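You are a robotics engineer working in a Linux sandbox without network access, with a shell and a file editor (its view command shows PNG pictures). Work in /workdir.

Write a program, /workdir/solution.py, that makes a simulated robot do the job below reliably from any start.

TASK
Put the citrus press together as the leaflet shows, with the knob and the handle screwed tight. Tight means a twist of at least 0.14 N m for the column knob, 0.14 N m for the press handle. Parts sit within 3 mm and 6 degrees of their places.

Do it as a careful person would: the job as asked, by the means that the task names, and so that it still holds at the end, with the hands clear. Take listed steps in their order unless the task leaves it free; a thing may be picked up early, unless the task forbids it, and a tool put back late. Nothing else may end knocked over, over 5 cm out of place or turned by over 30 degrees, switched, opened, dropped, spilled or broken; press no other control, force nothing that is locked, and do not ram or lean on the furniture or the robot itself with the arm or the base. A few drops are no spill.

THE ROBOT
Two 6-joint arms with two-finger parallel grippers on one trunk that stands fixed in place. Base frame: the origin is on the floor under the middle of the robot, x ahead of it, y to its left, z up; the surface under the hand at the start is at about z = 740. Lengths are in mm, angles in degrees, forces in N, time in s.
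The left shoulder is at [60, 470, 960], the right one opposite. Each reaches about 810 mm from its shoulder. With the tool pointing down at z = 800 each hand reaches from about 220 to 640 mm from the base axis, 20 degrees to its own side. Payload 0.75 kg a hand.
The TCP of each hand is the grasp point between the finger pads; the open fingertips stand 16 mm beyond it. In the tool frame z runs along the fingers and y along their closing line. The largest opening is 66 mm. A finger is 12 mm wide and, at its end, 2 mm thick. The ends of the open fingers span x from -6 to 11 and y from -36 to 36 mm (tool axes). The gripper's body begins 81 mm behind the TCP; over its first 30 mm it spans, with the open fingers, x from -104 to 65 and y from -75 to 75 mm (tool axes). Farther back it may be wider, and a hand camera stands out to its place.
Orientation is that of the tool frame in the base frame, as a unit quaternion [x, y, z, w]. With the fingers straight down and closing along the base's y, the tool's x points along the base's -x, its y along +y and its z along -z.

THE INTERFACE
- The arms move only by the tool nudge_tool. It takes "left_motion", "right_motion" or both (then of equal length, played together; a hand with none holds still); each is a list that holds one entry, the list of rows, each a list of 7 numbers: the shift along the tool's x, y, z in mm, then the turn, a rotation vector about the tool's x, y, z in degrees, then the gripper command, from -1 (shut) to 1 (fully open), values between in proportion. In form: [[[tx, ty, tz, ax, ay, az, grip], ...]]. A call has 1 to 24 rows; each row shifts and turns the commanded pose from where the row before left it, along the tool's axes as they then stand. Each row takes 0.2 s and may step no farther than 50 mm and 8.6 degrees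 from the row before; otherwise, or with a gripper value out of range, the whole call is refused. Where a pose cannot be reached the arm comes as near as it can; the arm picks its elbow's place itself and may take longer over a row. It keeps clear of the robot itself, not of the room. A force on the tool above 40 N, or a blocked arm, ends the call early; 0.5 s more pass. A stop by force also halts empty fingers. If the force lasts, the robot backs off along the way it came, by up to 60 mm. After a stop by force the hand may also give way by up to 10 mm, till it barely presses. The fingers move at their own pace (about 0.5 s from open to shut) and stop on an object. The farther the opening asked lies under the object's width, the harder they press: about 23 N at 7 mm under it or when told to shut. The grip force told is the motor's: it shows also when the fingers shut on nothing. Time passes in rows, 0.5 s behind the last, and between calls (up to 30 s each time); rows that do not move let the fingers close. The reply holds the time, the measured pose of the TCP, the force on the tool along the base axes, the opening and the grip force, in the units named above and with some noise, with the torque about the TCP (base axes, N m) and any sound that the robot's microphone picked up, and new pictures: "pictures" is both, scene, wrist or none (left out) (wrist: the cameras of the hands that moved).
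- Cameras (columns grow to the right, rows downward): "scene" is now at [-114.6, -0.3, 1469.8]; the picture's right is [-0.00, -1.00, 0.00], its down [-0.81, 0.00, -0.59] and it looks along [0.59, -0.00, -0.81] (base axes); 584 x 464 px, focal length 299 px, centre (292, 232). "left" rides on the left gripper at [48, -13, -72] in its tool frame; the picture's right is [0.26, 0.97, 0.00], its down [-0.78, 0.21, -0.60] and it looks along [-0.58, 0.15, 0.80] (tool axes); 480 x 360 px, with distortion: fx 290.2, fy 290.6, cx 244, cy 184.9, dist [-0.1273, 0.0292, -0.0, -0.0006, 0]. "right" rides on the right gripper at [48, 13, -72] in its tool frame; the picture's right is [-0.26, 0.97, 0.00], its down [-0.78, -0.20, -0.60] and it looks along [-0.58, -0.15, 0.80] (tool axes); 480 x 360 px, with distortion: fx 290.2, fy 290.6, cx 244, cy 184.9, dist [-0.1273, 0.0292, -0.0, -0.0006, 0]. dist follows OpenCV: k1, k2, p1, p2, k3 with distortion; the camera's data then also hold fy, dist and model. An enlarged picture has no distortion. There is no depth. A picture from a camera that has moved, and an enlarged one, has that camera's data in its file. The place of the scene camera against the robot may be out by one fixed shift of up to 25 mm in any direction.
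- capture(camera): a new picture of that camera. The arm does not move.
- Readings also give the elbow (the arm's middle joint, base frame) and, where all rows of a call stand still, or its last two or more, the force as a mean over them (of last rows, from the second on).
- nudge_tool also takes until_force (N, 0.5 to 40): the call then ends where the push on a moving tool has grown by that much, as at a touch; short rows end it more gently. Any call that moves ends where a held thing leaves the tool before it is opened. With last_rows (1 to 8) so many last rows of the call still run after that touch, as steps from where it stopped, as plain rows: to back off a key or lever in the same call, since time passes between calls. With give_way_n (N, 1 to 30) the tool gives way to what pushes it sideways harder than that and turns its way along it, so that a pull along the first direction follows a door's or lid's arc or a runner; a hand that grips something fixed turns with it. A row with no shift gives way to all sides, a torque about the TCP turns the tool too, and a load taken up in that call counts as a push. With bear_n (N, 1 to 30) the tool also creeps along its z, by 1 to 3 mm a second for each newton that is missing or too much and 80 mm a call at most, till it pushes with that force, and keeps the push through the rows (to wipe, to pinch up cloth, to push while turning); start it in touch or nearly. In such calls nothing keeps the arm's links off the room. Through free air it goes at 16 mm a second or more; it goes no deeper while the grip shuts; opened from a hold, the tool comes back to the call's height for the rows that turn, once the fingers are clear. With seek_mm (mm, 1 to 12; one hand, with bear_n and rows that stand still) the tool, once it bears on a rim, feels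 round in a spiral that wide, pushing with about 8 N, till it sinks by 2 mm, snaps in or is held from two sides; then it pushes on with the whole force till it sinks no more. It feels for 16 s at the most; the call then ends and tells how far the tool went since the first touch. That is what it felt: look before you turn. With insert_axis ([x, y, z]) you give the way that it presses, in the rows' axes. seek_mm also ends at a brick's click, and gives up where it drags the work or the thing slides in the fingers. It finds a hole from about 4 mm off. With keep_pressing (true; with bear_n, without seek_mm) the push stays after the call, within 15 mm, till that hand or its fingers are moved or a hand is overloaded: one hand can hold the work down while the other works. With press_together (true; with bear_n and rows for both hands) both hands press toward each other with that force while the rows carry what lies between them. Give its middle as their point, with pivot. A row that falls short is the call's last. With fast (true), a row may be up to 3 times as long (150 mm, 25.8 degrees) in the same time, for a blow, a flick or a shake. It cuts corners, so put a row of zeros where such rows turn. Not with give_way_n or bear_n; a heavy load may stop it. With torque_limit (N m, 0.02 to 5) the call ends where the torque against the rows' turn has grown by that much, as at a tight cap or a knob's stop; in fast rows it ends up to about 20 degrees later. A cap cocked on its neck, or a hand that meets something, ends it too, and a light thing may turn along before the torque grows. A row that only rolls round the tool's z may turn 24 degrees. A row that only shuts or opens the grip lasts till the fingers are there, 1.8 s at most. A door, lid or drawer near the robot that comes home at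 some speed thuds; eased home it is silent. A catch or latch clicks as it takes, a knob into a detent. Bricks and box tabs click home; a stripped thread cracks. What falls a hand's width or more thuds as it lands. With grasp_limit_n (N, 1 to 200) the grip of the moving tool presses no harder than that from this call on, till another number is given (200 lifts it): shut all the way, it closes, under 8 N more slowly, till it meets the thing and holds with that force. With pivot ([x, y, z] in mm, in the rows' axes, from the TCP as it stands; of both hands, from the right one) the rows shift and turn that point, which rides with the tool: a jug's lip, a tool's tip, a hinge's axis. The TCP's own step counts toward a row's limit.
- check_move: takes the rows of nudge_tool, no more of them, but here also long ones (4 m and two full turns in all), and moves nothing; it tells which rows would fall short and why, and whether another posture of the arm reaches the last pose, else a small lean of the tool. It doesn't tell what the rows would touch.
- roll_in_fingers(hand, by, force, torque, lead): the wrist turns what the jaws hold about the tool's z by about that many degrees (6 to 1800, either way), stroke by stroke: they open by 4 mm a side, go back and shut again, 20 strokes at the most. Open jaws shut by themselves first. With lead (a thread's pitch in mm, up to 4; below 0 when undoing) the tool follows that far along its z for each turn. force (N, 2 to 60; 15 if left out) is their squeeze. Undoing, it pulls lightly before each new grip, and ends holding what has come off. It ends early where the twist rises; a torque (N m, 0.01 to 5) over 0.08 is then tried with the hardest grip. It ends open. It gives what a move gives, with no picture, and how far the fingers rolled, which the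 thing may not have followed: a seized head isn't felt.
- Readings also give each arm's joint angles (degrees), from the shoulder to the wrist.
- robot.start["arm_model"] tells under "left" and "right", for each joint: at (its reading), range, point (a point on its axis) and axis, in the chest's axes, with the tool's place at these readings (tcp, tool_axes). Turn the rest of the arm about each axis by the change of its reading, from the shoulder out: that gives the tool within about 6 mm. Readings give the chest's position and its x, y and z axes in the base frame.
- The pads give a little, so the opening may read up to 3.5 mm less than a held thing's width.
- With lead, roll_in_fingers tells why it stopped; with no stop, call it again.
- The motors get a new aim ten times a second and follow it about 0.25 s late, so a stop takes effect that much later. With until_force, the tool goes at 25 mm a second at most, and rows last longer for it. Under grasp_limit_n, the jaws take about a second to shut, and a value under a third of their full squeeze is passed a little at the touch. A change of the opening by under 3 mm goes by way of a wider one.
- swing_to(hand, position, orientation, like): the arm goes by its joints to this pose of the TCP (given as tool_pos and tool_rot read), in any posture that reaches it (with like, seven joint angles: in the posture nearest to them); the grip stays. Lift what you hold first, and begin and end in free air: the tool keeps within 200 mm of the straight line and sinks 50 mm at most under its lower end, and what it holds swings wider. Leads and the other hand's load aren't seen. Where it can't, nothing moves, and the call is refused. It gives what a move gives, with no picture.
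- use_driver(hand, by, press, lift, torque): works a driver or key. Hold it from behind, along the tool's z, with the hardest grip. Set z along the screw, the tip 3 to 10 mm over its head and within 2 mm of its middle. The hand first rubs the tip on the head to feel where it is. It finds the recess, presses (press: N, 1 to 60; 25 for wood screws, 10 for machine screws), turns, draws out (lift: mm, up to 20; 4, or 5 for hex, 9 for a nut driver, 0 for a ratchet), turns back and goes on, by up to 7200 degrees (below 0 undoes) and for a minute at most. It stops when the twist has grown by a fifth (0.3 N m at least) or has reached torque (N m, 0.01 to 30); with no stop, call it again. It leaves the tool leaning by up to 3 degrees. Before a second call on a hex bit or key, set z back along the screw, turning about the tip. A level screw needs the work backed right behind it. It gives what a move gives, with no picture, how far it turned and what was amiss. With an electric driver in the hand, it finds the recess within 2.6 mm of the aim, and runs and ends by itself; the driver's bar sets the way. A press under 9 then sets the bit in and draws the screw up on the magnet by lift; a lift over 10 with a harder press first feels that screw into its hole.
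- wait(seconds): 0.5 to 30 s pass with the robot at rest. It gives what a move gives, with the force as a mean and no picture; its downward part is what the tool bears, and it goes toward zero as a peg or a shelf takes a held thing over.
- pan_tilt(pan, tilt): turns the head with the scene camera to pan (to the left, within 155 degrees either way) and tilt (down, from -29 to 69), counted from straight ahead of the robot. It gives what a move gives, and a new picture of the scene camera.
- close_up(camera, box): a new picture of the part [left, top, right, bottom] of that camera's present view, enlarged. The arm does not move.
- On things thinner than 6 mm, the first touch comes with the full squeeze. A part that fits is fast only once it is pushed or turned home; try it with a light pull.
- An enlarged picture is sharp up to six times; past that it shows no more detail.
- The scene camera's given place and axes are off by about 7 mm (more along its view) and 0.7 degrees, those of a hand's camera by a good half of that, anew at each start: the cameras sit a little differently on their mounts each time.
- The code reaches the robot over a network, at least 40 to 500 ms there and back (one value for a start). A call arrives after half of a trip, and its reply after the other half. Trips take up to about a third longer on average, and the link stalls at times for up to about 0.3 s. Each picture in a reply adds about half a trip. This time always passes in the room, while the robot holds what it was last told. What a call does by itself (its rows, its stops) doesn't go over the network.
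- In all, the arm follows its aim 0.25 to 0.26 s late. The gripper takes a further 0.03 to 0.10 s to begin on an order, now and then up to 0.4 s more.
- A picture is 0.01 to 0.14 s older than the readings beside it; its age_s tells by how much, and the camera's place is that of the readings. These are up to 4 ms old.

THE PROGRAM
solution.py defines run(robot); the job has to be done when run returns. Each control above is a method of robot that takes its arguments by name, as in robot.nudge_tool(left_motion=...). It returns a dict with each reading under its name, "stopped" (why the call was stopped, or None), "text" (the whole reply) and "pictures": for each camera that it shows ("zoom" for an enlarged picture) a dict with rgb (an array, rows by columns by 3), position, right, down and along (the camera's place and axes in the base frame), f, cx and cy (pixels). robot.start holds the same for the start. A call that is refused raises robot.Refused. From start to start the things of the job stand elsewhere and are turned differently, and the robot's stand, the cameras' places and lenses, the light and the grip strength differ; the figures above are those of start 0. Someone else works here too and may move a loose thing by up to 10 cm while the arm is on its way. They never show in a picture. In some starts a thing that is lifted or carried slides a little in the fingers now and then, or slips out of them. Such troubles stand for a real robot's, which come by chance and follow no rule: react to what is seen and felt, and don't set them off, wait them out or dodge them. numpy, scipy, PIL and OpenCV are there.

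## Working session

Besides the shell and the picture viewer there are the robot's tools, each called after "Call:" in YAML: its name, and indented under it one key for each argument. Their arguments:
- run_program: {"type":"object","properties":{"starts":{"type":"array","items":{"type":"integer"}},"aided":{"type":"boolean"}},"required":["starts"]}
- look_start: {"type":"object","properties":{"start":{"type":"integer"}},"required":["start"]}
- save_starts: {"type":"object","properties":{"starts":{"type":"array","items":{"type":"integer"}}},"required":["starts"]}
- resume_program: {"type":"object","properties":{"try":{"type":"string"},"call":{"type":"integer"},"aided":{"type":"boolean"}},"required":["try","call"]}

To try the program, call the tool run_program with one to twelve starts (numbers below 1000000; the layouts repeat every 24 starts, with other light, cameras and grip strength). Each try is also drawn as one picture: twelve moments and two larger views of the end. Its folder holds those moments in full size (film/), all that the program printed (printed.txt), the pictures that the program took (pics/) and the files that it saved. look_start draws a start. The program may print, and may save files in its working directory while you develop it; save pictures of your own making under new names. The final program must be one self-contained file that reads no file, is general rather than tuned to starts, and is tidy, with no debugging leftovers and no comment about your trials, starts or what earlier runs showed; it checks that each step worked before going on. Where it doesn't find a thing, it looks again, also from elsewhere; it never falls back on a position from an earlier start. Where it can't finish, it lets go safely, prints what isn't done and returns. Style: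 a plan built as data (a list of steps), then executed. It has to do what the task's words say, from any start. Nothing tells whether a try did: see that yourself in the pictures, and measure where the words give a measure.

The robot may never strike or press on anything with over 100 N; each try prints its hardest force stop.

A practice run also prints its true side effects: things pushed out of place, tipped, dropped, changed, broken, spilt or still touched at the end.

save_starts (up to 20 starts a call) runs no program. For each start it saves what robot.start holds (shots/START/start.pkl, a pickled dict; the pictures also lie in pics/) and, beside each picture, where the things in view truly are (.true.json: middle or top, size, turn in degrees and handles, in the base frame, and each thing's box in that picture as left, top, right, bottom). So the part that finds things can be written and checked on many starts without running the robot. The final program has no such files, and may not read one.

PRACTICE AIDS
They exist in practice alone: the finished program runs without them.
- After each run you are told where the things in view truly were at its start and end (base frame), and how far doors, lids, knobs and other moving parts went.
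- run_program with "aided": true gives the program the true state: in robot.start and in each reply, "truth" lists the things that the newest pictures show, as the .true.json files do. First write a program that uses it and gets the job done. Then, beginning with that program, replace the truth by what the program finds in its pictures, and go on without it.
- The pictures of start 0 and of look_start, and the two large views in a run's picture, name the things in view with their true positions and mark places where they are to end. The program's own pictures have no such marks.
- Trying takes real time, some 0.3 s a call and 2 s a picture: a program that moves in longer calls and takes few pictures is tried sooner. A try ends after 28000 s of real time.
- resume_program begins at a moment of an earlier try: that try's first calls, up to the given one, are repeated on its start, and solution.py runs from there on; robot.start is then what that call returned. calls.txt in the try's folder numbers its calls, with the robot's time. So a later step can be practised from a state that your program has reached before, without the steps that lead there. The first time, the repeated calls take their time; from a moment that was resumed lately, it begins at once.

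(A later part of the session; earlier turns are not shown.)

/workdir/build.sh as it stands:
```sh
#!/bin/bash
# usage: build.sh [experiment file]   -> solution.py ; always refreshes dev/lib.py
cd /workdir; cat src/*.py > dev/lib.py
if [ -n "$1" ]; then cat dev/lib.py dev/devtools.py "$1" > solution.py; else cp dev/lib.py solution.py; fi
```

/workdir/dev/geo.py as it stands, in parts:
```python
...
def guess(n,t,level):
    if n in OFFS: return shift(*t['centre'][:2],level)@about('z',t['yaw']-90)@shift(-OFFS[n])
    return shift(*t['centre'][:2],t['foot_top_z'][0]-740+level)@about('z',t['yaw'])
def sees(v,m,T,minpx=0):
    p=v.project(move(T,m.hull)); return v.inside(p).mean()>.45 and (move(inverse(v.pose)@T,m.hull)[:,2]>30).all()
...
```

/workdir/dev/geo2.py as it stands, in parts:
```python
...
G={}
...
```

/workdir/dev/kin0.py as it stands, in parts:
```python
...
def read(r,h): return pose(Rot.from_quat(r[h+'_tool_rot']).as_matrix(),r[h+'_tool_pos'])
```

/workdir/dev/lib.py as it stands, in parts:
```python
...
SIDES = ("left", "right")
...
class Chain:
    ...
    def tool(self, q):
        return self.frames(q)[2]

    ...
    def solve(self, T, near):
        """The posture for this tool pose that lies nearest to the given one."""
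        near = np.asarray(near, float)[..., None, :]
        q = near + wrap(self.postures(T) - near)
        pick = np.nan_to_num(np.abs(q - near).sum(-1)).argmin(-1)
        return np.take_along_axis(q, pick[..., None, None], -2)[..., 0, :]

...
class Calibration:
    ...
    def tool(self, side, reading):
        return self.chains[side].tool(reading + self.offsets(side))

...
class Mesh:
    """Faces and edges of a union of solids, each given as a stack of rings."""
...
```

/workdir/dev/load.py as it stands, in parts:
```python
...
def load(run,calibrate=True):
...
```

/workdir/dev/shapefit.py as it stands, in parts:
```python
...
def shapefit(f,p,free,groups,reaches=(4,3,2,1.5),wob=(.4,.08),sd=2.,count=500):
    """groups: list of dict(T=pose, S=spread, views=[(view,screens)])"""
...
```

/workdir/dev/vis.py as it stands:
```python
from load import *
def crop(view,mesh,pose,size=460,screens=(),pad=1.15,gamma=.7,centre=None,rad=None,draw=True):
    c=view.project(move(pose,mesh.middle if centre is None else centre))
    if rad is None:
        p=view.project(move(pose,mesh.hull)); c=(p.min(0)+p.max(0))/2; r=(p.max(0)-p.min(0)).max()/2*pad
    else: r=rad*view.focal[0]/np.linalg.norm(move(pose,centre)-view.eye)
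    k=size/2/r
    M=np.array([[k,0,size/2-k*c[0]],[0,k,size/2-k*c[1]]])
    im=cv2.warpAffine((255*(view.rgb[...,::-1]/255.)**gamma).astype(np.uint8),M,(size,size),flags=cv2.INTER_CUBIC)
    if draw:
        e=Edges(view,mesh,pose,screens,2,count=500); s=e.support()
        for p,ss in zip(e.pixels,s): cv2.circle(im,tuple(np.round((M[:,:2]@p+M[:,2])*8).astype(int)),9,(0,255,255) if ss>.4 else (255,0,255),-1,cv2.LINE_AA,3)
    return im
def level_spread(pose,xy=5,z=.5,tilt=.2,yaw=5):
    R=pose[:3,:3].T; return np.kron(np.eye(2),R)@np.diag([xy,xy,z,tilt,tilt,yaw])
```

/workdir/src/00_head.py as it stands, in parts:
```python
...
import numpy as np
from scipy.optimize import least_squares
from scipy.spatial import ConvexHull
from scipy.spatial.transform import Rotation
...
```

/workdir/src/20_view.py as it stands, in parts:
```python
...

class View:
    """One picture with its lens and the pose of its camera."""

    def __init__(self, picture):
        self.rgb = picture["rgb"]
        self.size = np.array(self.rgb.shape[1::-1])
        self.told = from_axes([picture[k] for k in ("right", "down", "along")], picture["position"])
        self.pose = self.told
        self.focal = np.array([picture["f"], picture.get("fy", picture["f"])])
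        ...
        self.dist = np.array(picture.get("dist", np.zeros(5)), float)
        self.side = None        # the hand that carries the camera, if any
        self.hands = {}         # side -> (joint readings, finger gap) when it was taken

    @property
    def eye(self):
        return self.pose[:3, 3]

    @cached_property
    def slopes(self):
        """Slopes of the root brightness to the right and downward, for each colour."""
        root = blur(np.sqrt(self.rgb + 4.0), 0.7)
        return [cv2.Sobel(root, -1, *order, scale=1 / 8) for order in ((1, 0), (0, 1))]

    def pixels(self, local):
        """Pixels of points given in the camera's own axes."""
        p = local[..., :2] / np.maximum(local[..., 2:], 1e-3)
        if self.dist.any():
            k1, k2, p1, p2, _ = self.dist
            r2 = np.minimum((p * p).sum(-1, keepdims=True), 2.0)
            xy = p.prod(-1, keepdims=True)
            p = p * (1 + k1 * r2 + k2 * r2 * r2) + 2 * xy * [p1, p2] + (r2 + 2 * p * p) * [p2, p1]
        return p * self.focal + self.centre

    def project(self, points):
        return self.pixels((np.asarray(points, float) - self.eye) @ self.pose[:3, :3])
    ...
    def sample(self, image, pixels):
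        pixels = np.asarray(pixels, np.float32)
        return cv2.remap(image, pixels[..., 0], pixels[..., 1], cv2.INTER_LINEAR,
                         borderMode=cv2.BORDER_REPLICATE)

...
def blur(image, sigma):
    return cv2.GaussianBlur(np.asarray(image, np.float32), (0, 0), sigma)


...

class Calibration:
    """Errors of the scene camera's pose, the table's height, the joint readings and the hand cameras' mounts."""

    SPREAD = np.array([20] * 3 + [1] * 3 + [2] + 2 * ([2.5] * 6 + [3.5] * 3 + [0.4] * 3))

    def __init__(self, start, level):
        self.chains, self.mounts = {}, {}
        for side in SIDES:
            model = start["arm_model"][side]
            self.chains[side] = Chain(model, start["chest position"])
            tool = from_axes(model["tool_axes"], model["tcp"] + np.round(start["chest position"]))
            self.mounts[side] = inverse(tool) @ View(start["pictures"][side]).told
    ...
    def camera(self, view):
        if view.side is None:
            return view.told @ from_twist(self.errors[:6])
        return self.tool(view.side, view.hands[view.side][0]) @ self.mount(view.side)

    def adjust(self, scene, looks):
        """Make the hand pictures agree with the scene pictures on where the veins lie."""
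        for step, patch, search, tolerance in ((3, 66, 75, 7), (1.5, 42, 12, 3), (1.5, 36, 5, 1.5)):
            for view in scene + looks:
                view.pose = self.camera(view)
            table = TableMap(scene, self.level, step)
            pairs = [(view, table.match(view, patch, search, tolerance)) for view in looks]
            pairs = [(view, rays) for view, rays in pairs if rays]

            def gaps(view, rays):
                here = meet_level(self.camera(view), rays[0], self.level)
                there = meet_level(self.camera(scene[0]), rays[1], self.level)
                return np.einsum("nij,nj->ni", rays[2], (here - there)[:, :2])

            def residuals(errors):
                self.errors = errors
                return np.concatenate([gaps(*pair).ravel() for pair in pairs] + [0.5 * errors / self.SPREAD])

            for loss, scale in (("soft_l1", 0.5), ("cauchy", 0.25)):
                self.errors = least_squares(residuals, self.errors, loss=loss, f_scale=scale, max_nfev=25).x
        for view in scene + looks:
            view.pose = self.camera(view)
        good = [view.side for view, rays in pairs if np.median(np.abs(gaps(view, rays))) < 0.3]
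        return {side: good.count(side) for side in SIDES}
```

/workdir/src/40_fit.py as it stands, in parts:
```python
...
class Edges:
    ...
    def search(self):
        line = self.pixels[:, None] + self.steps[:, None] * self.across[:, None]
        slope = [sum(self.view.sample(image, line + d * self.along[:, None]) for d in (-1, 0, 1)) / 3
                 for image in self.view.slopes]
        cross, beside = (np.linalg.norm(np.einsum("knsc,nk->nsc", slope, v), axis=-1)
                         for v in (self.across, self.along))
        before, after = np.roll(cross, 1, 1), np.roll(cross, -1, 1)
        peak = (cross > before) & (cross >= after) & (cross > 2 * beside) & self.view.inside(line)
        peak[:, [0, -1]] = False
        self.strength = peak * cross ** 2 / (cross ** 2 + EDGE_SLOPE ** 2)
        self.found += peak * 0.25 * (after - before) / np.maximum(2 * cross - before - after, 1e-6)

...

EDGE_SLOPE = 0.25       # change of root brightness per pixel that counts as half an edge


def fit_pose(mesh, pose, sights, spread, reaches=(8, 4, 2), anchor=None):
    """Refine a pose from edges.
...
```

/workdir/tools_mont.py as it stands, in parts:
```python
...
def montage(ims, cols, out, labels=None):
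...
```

View /workdir/tmp/a.png

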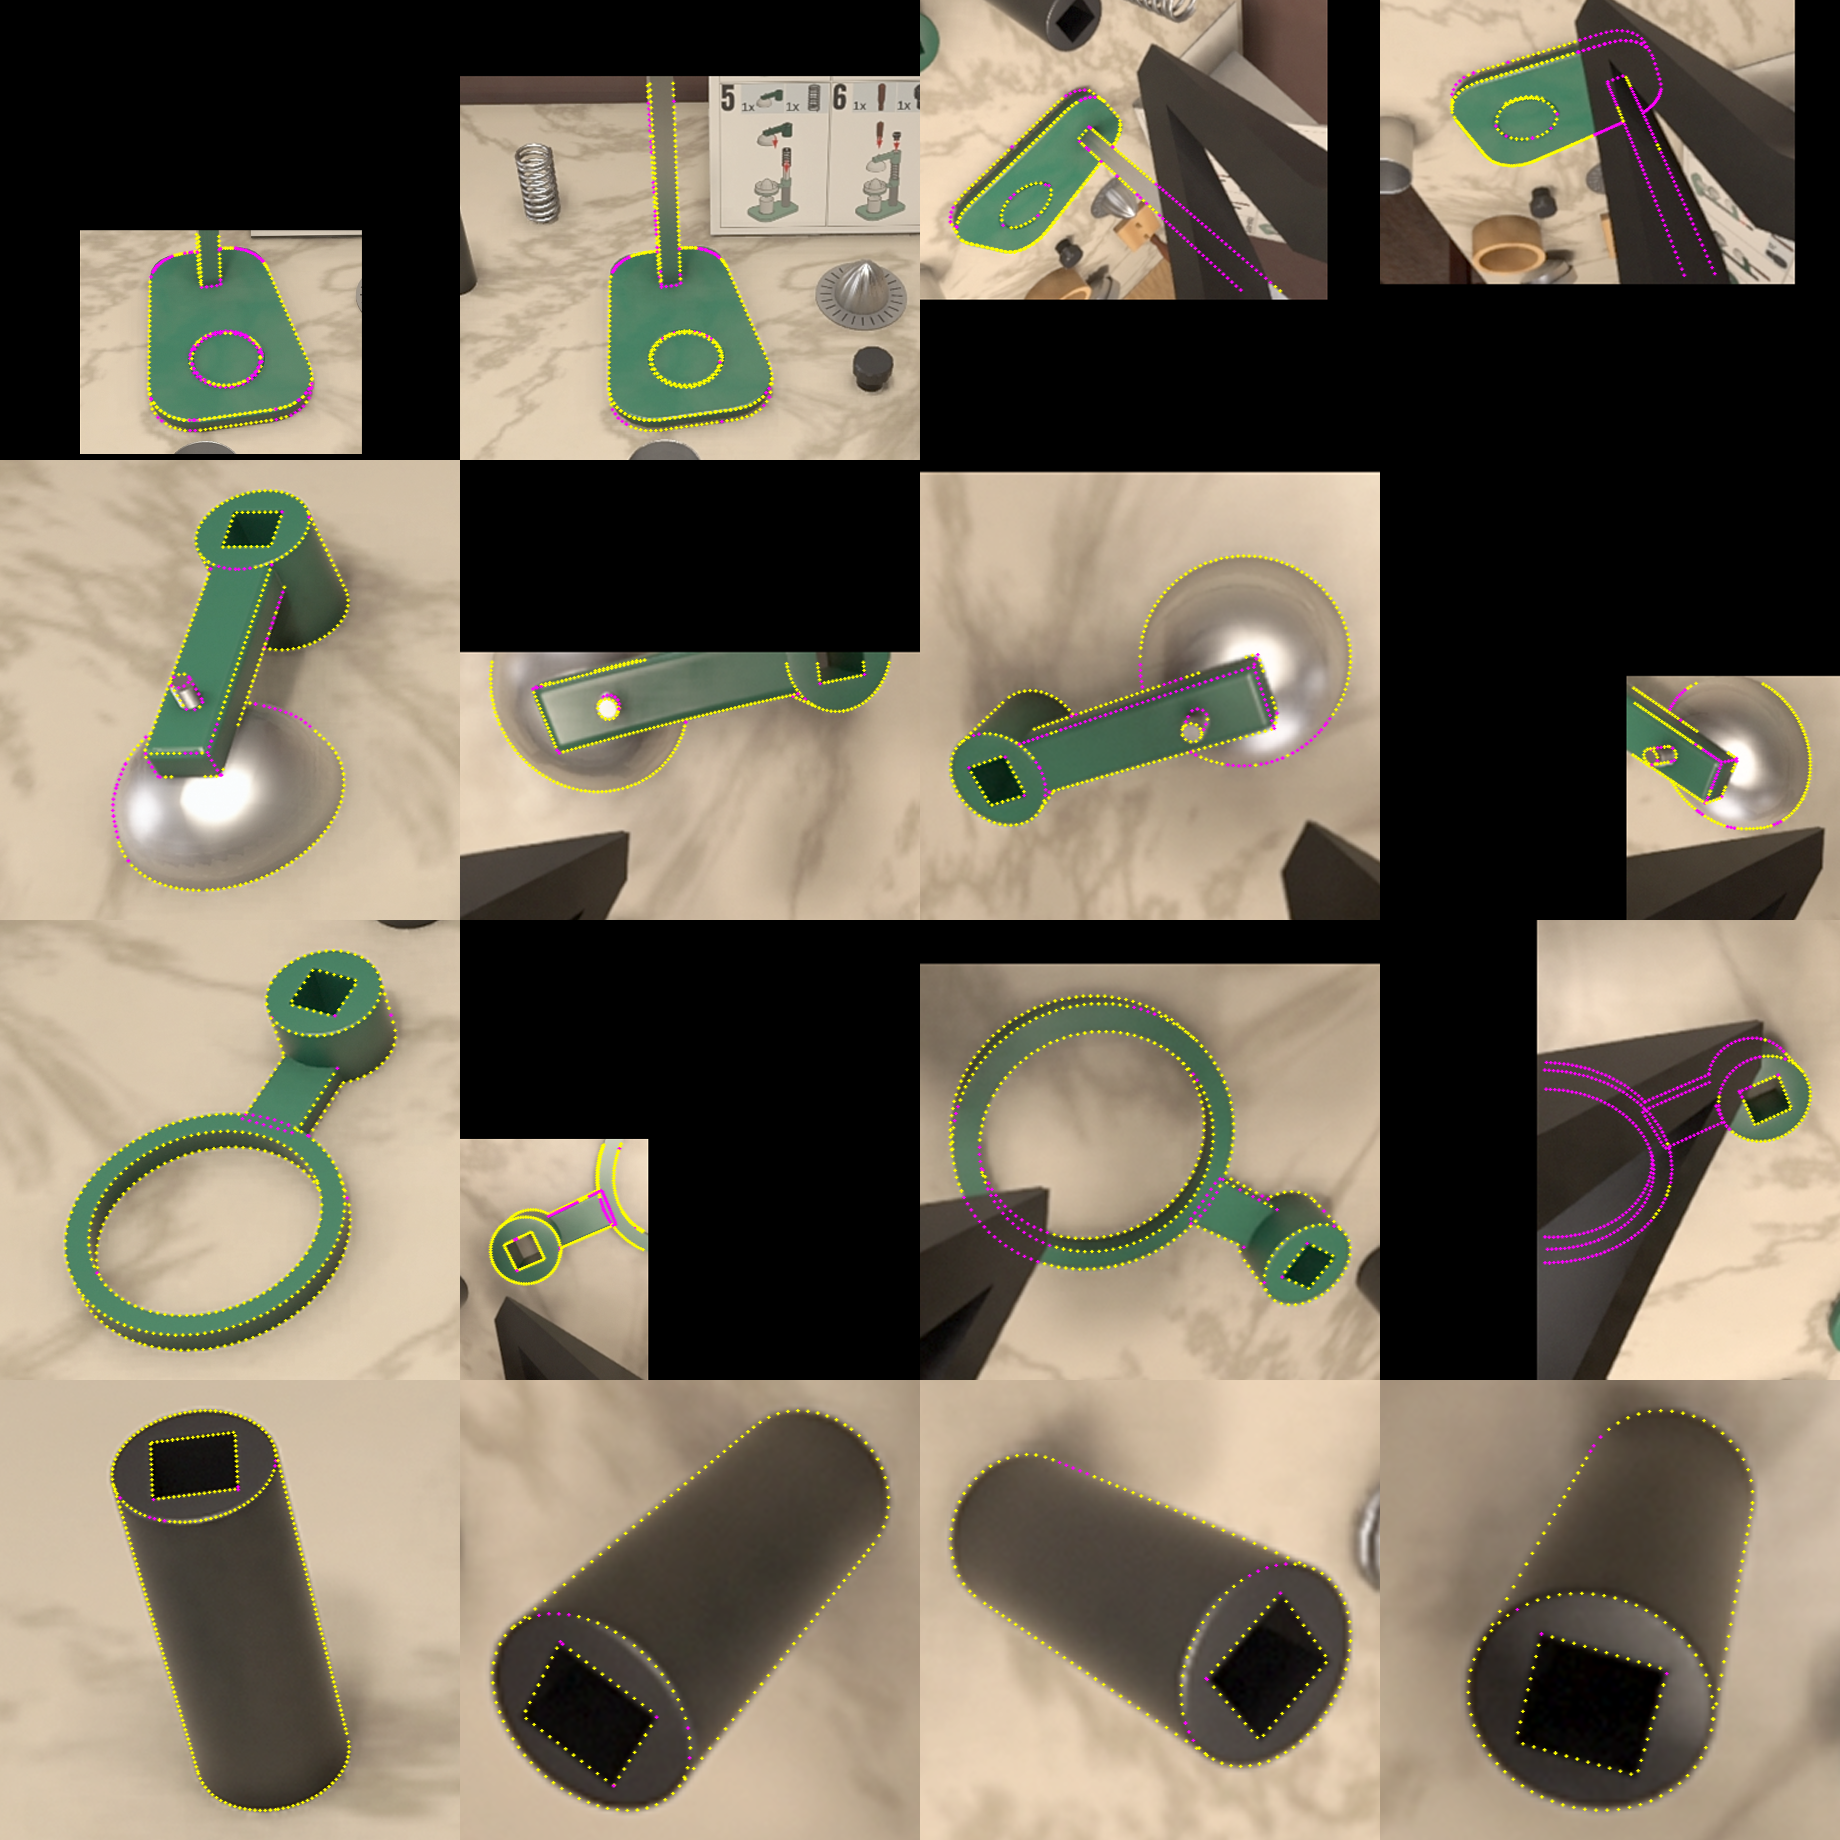

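```bash
cd /workdir && python - <<'E'
s=open('src/20_view.py').read()
a=s.index('    @cached_property\n    def slopes'); b=s.index('    def pixels')
s=s[:a]+'''    @cached_property
    def smooth(self):
        return blur(255 * (self.rgb / 255.0) ** GAMMA[0], 0.7)

    @cached_property
    def slopes(self):
        """Slopes of the brightness to the right and downward, for each colour."""
        return [cv2.Sobel(self.smooth, -1, *order, scale=1 / 8) for order in ((1, 0), (0, 1))]

'''+s[b:]
s=s.replace('class View:','GAMMA = [1.0]\n\n\nclass View:')
open('src/20_view.py','w').write(s)
s=open('src/40_fit.py').read()
s=s.replace('''        self.strength = peak * cross ** 2 / (cross ** 2 + EDGE_SLOPE ** 2)
''','''        light = self.view.sample(self.view.smooth, line).mean(-1) + 4
        self.strength = peak * cross ** 2 / (cross ** 2 + light / 4)
''').replace('''EDGE_SLOPE = 0.25       # change of root brightness per pixel that counts as half an edge


''','')
open('src/40_fit.py','w').write(s)
E
./build.sh; cd dev; cat > t1.py <<'E'
from geo2 import *
for gm in (1.,1.5,2.2):
    GAMMA[0]=gm; print('gamma',gm)
    data=[load(r) for r in ['004_start0','005_start25','005_start27']]
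    for n in ['spacer sleeve','drying ring','ring bracket','peg board']:
        p,f=G[n]; m=Mesh(f(p)); groups=[]
        for cal,scene,looks,truth in data:
            T=guess(n,truth[n],cal.level); vs=[v for v in scene+looks if sees(v,m,T)]
            S=level_spread(T,z=.5,tilt=.1); T2,_=fit_pose(m,T,[(v,np.eye(4),[]) for v in vs],S,(8,5,3))
            groups.append(dict(T=T2,A=T,S=S,views=[(v,[]) for v in vs]))
        p=shapefit(f,p,list(p),groups)
E
time python t1.py; grep -A1 -E "^(press|ring|spacer|juice|strainer|peg)" ../tmp/truth.txt
```

```text
gamma 1.0
  r=17.63(0.02) h=89.23(0.12) w=18.29(0.08)
  ro=48.98(0.02) ri=40.40(0.02) h=40.06(0.05)
  r=20.68(0.02) h=27.15(0.09) w=18.28(0.07) ro=47.97(0.02) ri=39.94(0.02) rh=9.42(0.06) x=95.03(0.04) nw=10.60(0.04) nh=8.95(0.13)
  a=64.31(0.03) b=34.92(0.03) h=10.43(0.06) x=34.98(0.05) y=0.33(0.07) r=3.40(0.04) t=20.99(0.14)
gamma 1.5
  r=17.71(0.02) h=89.28(0.12) w=18.52(0.08)
  ro=48.98(0.02) ri=40.44(0.02) h=40.21(0.05)
  r=20.72(0.02) h=27.34(0.09) w=18.42(0.07) ro=48.00(0.02) ri=39.93(0.02) rh=9.67(0.06) x=95.03(0.04) nw=10.62(0.04) nh=9.21(0.13)
  a=64.26(0.03) b=34.79(0.03) h=10.77(0.06) x=34.99(0.05) y=0.25(0.07) r=3.39(0.04) t=21.39(0.14)
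gamma 2.2
  r=17.81(0.02) h=89.37(0.12) w=18.72(0.08)
  ro=48.95(0.02) ri=40.45(0.02) h=40.37(0.05)
  r=20.76(0.02) h=27.57(0.09) w=18.60(0.07) ro=48.01(0.02) ri=39.91(0.02) rh=10.01(0.06) x=95.03(0.04) nw=10.68(0.04) nh=9.48(0.13)
  a=64.17(0.03) b=34.69(0.03) h=11.13(0.06) x=34.99(0.05) y=0.11(0.07) r=3.37(0.04) t=21.83(0.14)
juice cup
   0 322 28 768 yaw 64 tilt 0 740 796 [58.0, 58.0, 56.0]
--
juice funnel
   0 410 -329 764 yaw -159 tilt 37 715 812 [93.0, 93.0, 52.0]
--
peg board
   0 548 -295 751 yaw -90 tilt 0 740 762 [130.0, 70.0, 22.0]
--
press base
   0 500 18 874 yaw -81 tilt 0 740 1008 [138.0, 195.0, 268.0]
--
press handle
   0 559 -395 789 yaw -16 tilt 0 740 838 [27.0, 27.0, 98.0]
--
press head
   0 498 421 768 yaw -90 tilt 0 740 796 [80.0, 156.0, 56.0]
--
ring bracket
   0 440 262 754 yaw -110 tilt 0 740 768 [96.0, 164.0, 28.0]
--
spacer sleeve
   0 571 224 785 yaw -171 tilt 0 740 830 [36.0, 36.0, 90.0]
--
strainer cone
   0 548 -146 761 yaw 117 tilt 0 740 783 [83.0, 83.0, 43.0]
real	0m48.786s
user	0m47.195s
sys	0m2.875s
```

```bash
cd /workdir && python - <<'E'
s=open('src/20_view.py').read()
s=s.replace('GAMMA = [1.0]\n\n\n','').replace('''    def smooth(self):
        return blur(255 * (self.rgb / 255.0) ** GAMMA[0], 0.7)''','''    def light(self):
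        """The picture with its gamma undone, so that a blurred edge stays in its place."""
        return blur((self.rgb / 255.0) ** 2.2, 0.7)''').replace('self.smooth','self.light')
open('src/20_view.py','w').write(s)
s=open('src/40_fit.py').read()
s=s.replace('''        light = self.view.sample(self.view.smooth, line).mean(-1) + 4
        self.strength = peak * cross ** 2 / (cross ** 2 + light / 4)
''','''        faint = 0.07 * self.view.sample(self.view.light, line).mean(-1) + 0.002
        self.strength = peak * cross ** 2 / (cross ** 2 + faint ** 2)
''').replace('before - after, 1e-6)','before - after, 1e-9)')
open('src/40_fit.py','w').write(s)
E
./build.sh; cd dev; time python geo2.py 'juice cup' 'strainer cone' 'column knob' 'press handle'
```

```text
juice cup [21, 8, 7, 6, 6]
  r0=25.87(0.06) r1=28.85(0.04) h=55.37(0.14) t=-0.06(0.07) fl=-0.06(0.14) ri=25.79(0.04)
  dz [ 0.28 -0.23  0.72  0.76 -0.03]
strainer cone [18, 9, 6, 6, 10]
  r=41.90(0.02) t=0.49(0.06) c0=24.20(0.04) c1=23.21(0.07) c2=19.31(0.11) c3=12.77(0.09) c4=5.43(0.32) h=42.07(1.70)
  dz [0.43 0.14 0.28 0.36 0.09]
column knob [24, 8, 7, 5]
  r0=11.95(0.09) z0=15.68(0.17) r1=16.39(0.02) h=28.91(0.15)
  dz [ 0.05 -0.51  0.16  0.06]
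press handle [12, 5, 5, 5, 5]
  r0=8.62(0.09) r1=9.08(0.10) r2=7.58(0.14) r3=12.28(0.09) r4=12.74(0.07) r5=13.39(0.07) r6=12.87(0.05) r7=8.29(0.21) h=97.56(1.18) z1=12.17(0.92) z2=20.72(0.62) z3=40.43(0.62)
  dz [-0.26 -0.93 -0.33 -0.34 -0.94]
real	0m16.626s
user	0m14.722s
sys	0m2.922s
```

View /workdir/tmp/a.png

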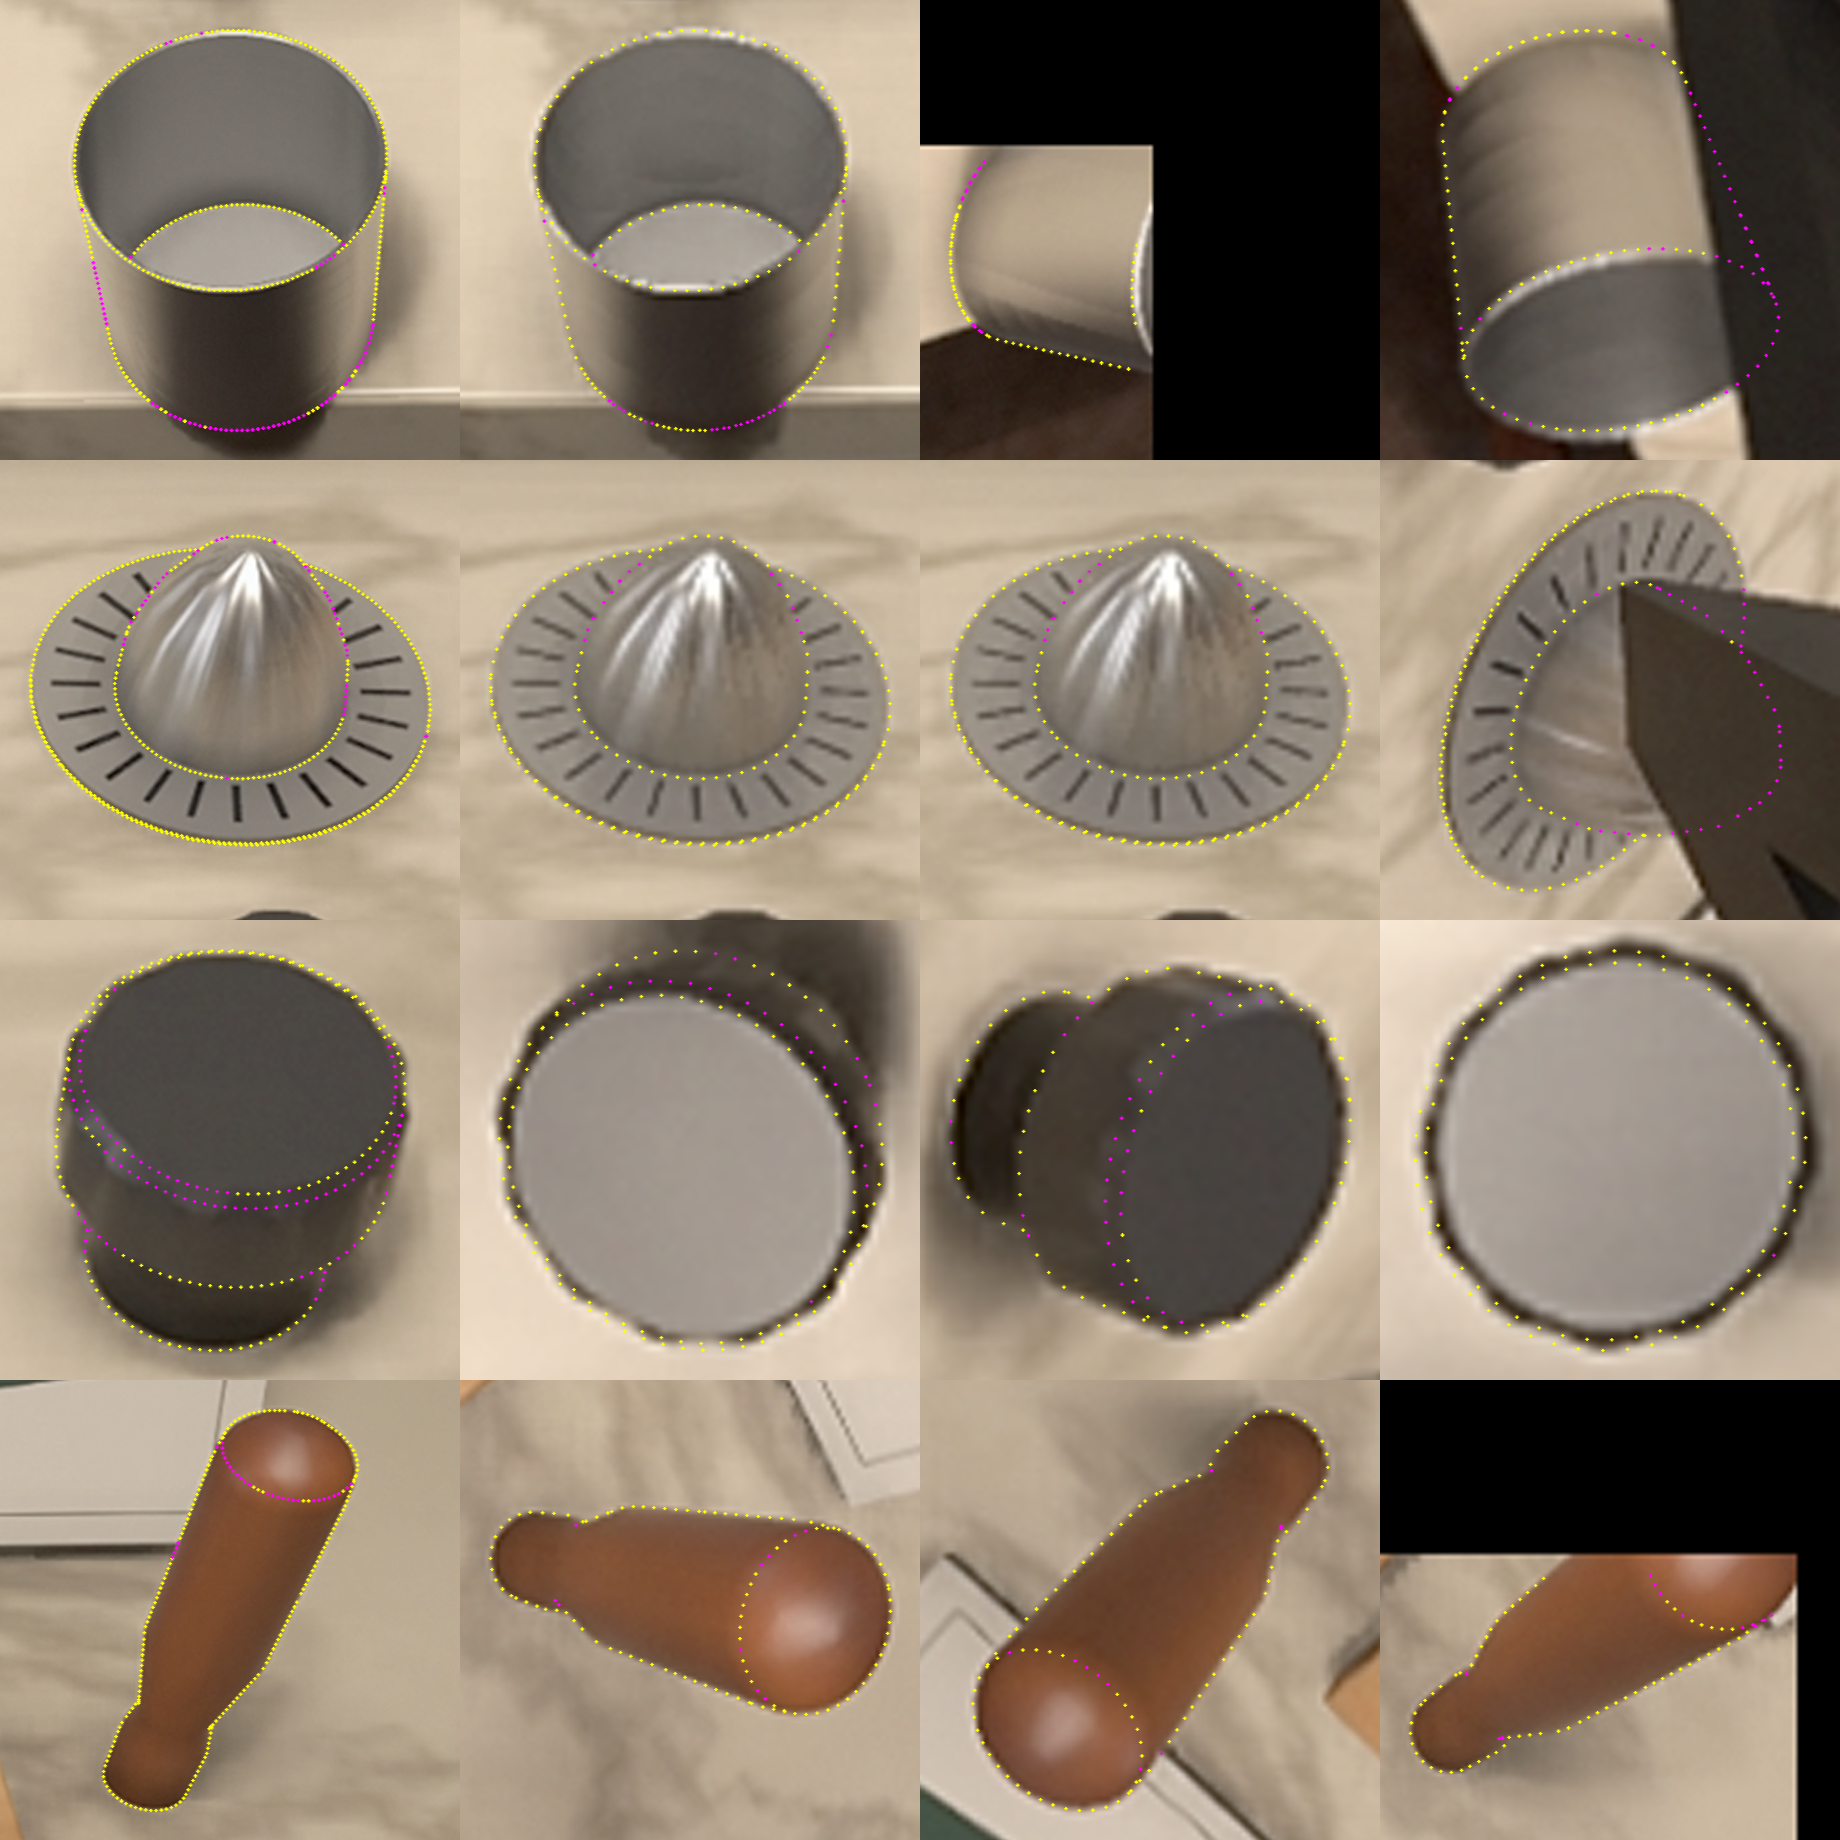

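```bash
cd /workdir && cat dev/exp3.py; ls runs/006_start0/pics | grep png | tr '\n' ' '; cd dev; cat > t2.py <<'E'
from vis import *
cal,scene,looks,truth=load('006_start0')
ims=[]
for v in scene[3:]:
    print(v.index,v.focal,{s:(cal.tool(s,v.hands[s][0])[:3,3].round(),v.hands[s][1]) for s in SIDES})
    ims.append((255*(v.rgb[...,::-1]/255.)**.55).astype(np.uint8))
for v in looks[12:]:
    print(v.index,v.side,v.kind,v.hands[v.side][1])
montage(ims,3,'/workdir/tmp/a.png')
E
python t2.py
```

```text
PARK=[-25,-28,0,110,0,97,-5]
def run(robot):
    np.set_printoptions(precision=2,suppress=True,linewidth=150)
    x=X(robot)
    for h in ('left','right'): x.swingq(h,PARK)
    r=x.call('pan_tilt',pan=0,tilt=49); c=r['pictures']['scene']
    for y in (400,50,-300): x.zoom('scene',c,(465,y*1.1,740),900)
    CAL=[[30,11,0,106,-14,46,-122],[40,24,0,89,-28,80,-111],[6,19,0,110,55,69,-83],[26,12,0,104,1,54,56],[55,0,0,132,-55,62,40],[-5,-24,0,138,58,48,60]]
    for h in ('left','right'):
        for q in CAL:
            x.swingq(h,q); x.call('capture',camera=h)
        x.swingq(h,PARK)
    def show(tag):
        r=x.last; print(tag,r['t'],r['left_tool_pos'],r['left_joint angles'],r['left_wrist_force'],r['left_finger_gap'])
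    def nudge(rows,**k): return x.call('nudge_tool',left_motion=[rows],**k)
    # gripper views
    for p,yaw,tilt,roll,g in [((330,200,900),-20,-35,0,1),((330,200,900),-20,-35,90,1),((330,200,900),-20,-35,180,1),((330,200,900),-90,45,0,1),((330,200,900),-90,45,90,0),((330,200,900),-90,45,0,-1),((330,200,900),-20,-35,90,-1)]:
        T=tool(p,yaw,tilt,roll); x.swing('left',T); r=nudge([[0,0,0,0,0,0,g]]*2,pictures='wrist'); show('view')
        x.zoom('scene',c,(T@[-10,0,-70,1])[:3],900)
    r=x.call('capture',camera='left'); print(r.keys(), r['text'])
    x.swing('left',tool((480,250,950),-30,45)); show('swing')
    for i in range(4): x.call('wait',seconds=[.5,.5,2,10][i]); show('wait')
    for i in range(3): nudge([[0,0,0,0,0,0,1]]); show('zero')
    R=tool((0,0,0),-30,45)[:3,:3]
    for d in (2,-2):
        for i in range(14): nudge([[*(R.T@[0,0,d]),0,0,0,1]]); show(f'z{d}')
    x.save()
000_left.png 000_right.png 000_scene.png 004_scene.png 005_zoom.png 006_zoom.png 007_zoom.png 009_left.png 012_left.png 014_left.png 017_left.png 019_left.png 022_left.png 025_right.png 028_right.png 030_right.png 033_right.png 035_right.png 038_right.png 041_left.png 043_zoom.png 045_left.png 046_zoom.png 049_left.png 050_zoom.png 052_left.png 054_zoom.png 056_left.png 058_zoom.png 060_left.png 062_zoom.png 064_left.png 065_zoom.png 066_left.png 35 [899.9 899.9] {'left': (array([329., 204., 895.]), 66.1), 'right': (array([ 258., -552., 1086.]), 65.9)}
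38 [899.8 899.8] {'left': (array([330., 203., 895.]), 66.1), 'right': (array([ 258., -553., 1087.]), 65.9)}
41 [899.8 899.8] {'left': (array([330., 203., 895.]), 66.1), 'right': (array([ 258., -553., 1088.]), 65.9)}
44 [899.9 899.9] {'left': (array([327., 204., 887.]), 66.1), 'right': (array([ 258., -553., 1088.]), 65.9)}
47 [899.8 899.8] {'left': (array([328., 204., 887.]), 33.3), 'right': (array([ 257., -552., 1089.]), 65.9)}
50 [899.9 899.9] {'left': (array([327., 205., 887.]), 0.2), 'right': (array([ 257., -552., 1089.]), 65.9)}
53 [899.8 899.8] {'left': (array([329., 204., 895.]), 0.2), 'right': (array([ 257., -553., 1090.]), 65.9)}
34 left left 66.1
37 left left 66.1
40 left left 66.1
43 left left 66.1
46 left left 33.3
49 left left 0.2
52 left left 0.2
54 left left 0.2
```

View /workdir/tmp/a.png

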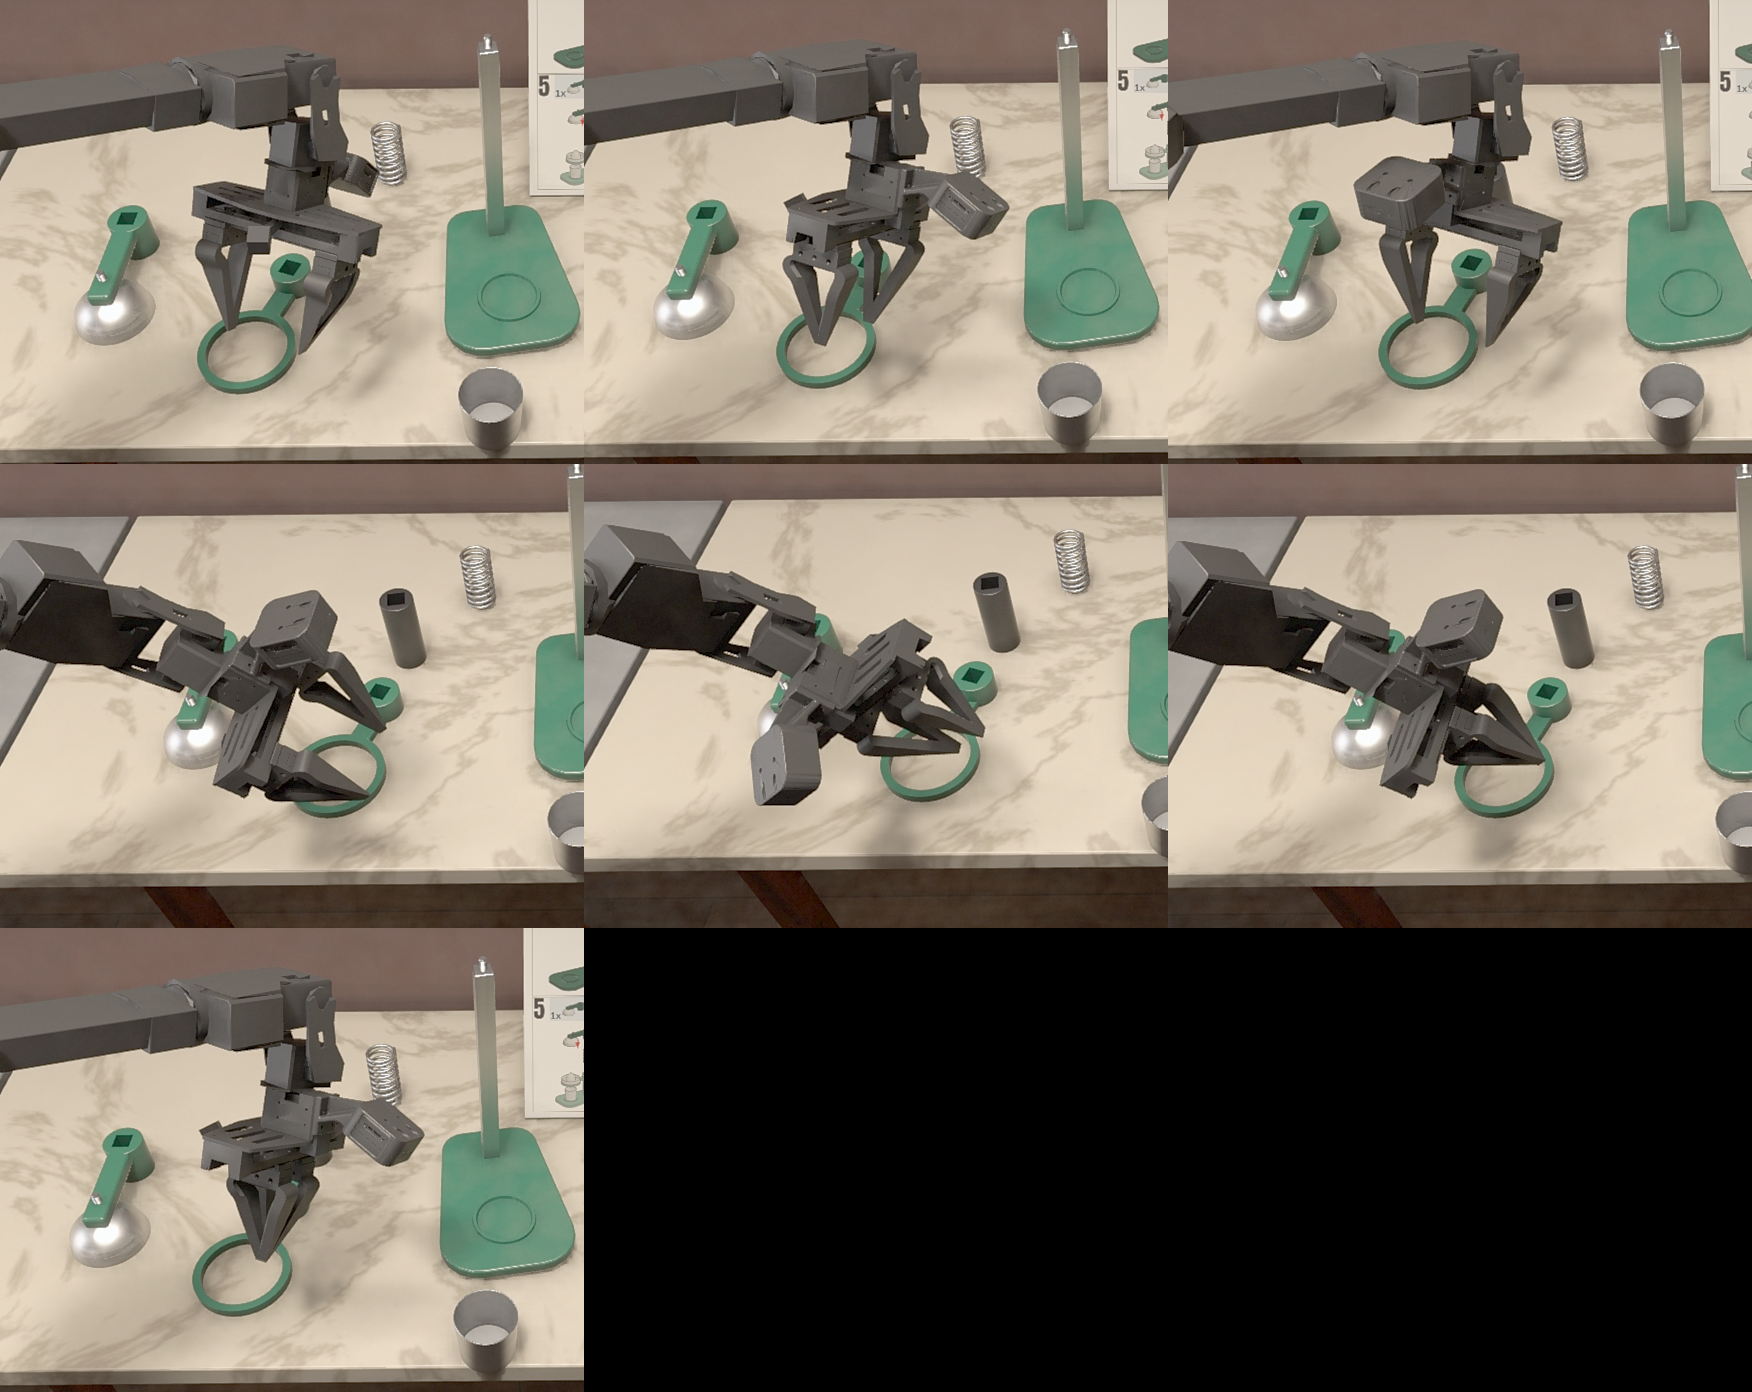

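```bash
cd /workdir && python - <<'E'
s=open('src/20_view.py').read()
a=s.index("            def residuals(errors):"); b=s.index("        for view in scene + looks:\n            view.pose = self.camera(view)\n        good")
s=s[:a]+'''            def residuals(errors):
                self.errors = errors
                return np.concatenate([gaps(*pair).ravel() for pair in pairs])

            for scale in (2.0, 0.5, 0.25) if pairs else ():
                self.errors = robust_step(residuals, self.errors, self.SPREAD, scale)
'''+s[b:]
s=s.replace('''class Calibration:''','''def robust_step(residuals, x, spread, scale):
    """Solve the linearised problem, with outliers weighted down and x held to zero by its spread."""
    r = residuals(x)
    J = np.array([residuals(x + d) - r for d in 0.01 * np.eye(len(x))]) / 0.01
    prior, step = np.diag((0.5 / spread) ** 2), np.zeros(len(x))
    for width in np.geomspace(8 * scale, scale, 10):
        weighted = J / (1 + ((r + step @ J) / width) ** 2)
        step = -np.linalg.solve(weighted @ J.T + prior, weighted @ r + prior @ x)
    return x + step


class Calibration:''').replace("[1] * 3 + [2] + 2","[1] * 3 + [0.5] + 2")
open('src/20_view.py','w').write(s)
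s=open('src/00_head.py').read().replace("from scipy.optimize import least_squares\n","")
open('src/00_head.py','w').write(s)
E
./build.sh; mkdir -p tmp/old; for d in runs/00[456]*; do mv $d/cal.npy tmp/old/$(basename $d).npy; done; cd dev; cat > t3.py <<'E'
from load import *
for run in sorted(os.listdir('/workdir/runs')):
    if run[:3] in('004','005','006'):
        cal=load(run)[0]; e=cal.errors; o=np.load(f'/workdir/tmp/old/{run}.npy'); print('   level',e[6].round(2),o[6].round(2),'maxdiff',np.abs(e-o).max().round(2))
E
python t3.py; cat fit0.py
```

```text
004_start0 {'left': 19, 'right': 21} 75.9 s
   level -0.45 -0.86 maxdiff 0.72
005_start25 {'left': 6, 'right': 6} 28.8 s
   level 2.86 3.59 maxdiff 0.73
005_start26 {'left': 6, 'right': 6} 28.0 s
   level 2.19 2.58 maxdiff 0.63
005_start27 {'left': 6, 'right': 6} 25.2 s
   level 0.03 0.04 maxdiff 0.62
005_start28 {'left': 6, 'right': 6} 27.0 s
   level -0.09 -0.13 maxdiff 0.24
005_start34 {'left': 6, 'right': 6} 28.0 s
   level 0.66 0.9 maxdiff 0.24
005_start35 {'left': 6, 'right': 6} 26.3 s
   level -1.04 -1.41 maxdiff 0.37
005_start38 {'left': 6, 'right': 6} 23.9 s
   level 1.61 2.26 maxdiff 0.66
005_start40 {'left': 6, 'right': 5} 21.1 s
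   level -0.45 -0.52 maxdiff 0.23
005_start42 {'left': 6, 'right': 6} 24.4 s
   level 0.6 0.87 maxdiff 0.26
005_start47 {'left': 6, 'right': 6} 25.3 s
   level 1.5 1.72 maxdiff 0.47
006_start0 {'left': 5, 'right': 6} 26.2 s
   level -0.26 -0.21 maxdiff 0.44
from reg0 import *
import reg0,__main__; __main__.View=reg0.View
Ts,B=pickle.load(open('/workdir/tmp/B.pkl','rb'))
def frames(side,q):
    s=1 if side=='left' else -1
    q=np.radians(q); F=[]
    T=pose(rz(-s*q[0]),(60,470*s,960)); F.append((T,-s*T[:3,2]))
    T=T@pose(ry(q[1])); F.append((T,T[:3,1]))
    T=T@pose(ry(q[3]-np.pi/2),(59.55,0,300)); F.append((T,T[:3,1]))
    T=T@pose(rx(-s*q[4]),(300,0,0)); F.append((T,-s*T[:3,0]))
    T=T@pose(ry(q[5])); F.append((T,T[:3,1]))
    T=T@pose(rx(-s*q[6])); F.append((T,-s*T[:3,0]))
    return F
MASS=[(1,.7926,(20.7,0,226.5)),(2,.3222,(105.7,0,0)),(3,.4148,(-48.7,6.8,0)),(4,.1154,(46.7,0,10.6)),(5,.2517,(109,0,4)),(5,.4216,(94,0,34)),(5,.1726,(150,0,5))]
def grav(side,q):
    F=frames(side,q); t=np.zeros(6)
    for l,m,c in MASS:
        p=F[l][0][:3,:3]@c+F[l][0][:3,3]
        for j in range(l+1): t[j]+=np.cross((p-F[j][0][:3,3])/1000,[0,0,-9.81*m])@F[j][1]
    return t
J6=[0,1,3,4,5,6]
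if __name__=='__main__':
  C={h:np.linalg.inv(read(r,h))@v.T for h,r,v,T,I in B}
  for h in C:
    L=[log(np.linalg.inv(read(r,hh))@v.T) for hh,r,v,T,I in B if hh==h]; print(np.mean(L,0),np.std(L,0)); C[h]=exp(np.mean(L,0))
  Q=[]
  for h,r,v,T,I in B:
    q=min(ik(h,v.T@np.linalg.inv(C[h])),key=lambda q:np.abs(q-r[h+'_joint angles']).sum()); Q.append((q,grav(h,q)))
  def fit(comp,back,show=False):
    def res(x):
        out=[]
        for (h,r,v,T,I),(q,t) in zip(B,Q):
            p=x[4:][:24] if h=='left' else x[28:]
            q=q.copy(); q[J6]+=p[:6]+comp*p[12:18]*t+back*p[18:24]*np.tanh(t/.02)
            P=fk(h,q)@C[h]@exp(p[6:12])
            T=T.copy(); T[:3,3]=(T[:3,3]-[400,0,740])*(1+x[3]/100)+[400,0,740]
            T=exp([x[0],x[1],0,0,0,x[2]])@T
            e=log(np.linalg.inv(T)@P); W=np.linalg.cholesky(np.linalg.inv(4*np.linalg.inv(I)+np.diag([.3]*3+[.05]*3)**2)).T
            out.append(W@e); E.append(e)
        return np.r_[np.concatenate(out),x*.2]
    E=[]; r=least_squares(res,np.zeros(52)); E=[]; res(r.x); E=np.array(E)
    print('comp',comp,'back',back,'cost',r.cost,'std',E.std(0),'W',r.x[:4])
    for p in (r.x[4:28],r.x[28:]): print('  off',p[:6],'cam',p[6:12],'\n  comp',p[12:18],'back',p[18:])
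    if show:
        for e,(q,t) in zip(E,Q): print(e,t)
  fit(0,0);fit(1,0);fit(1,1,True)
```

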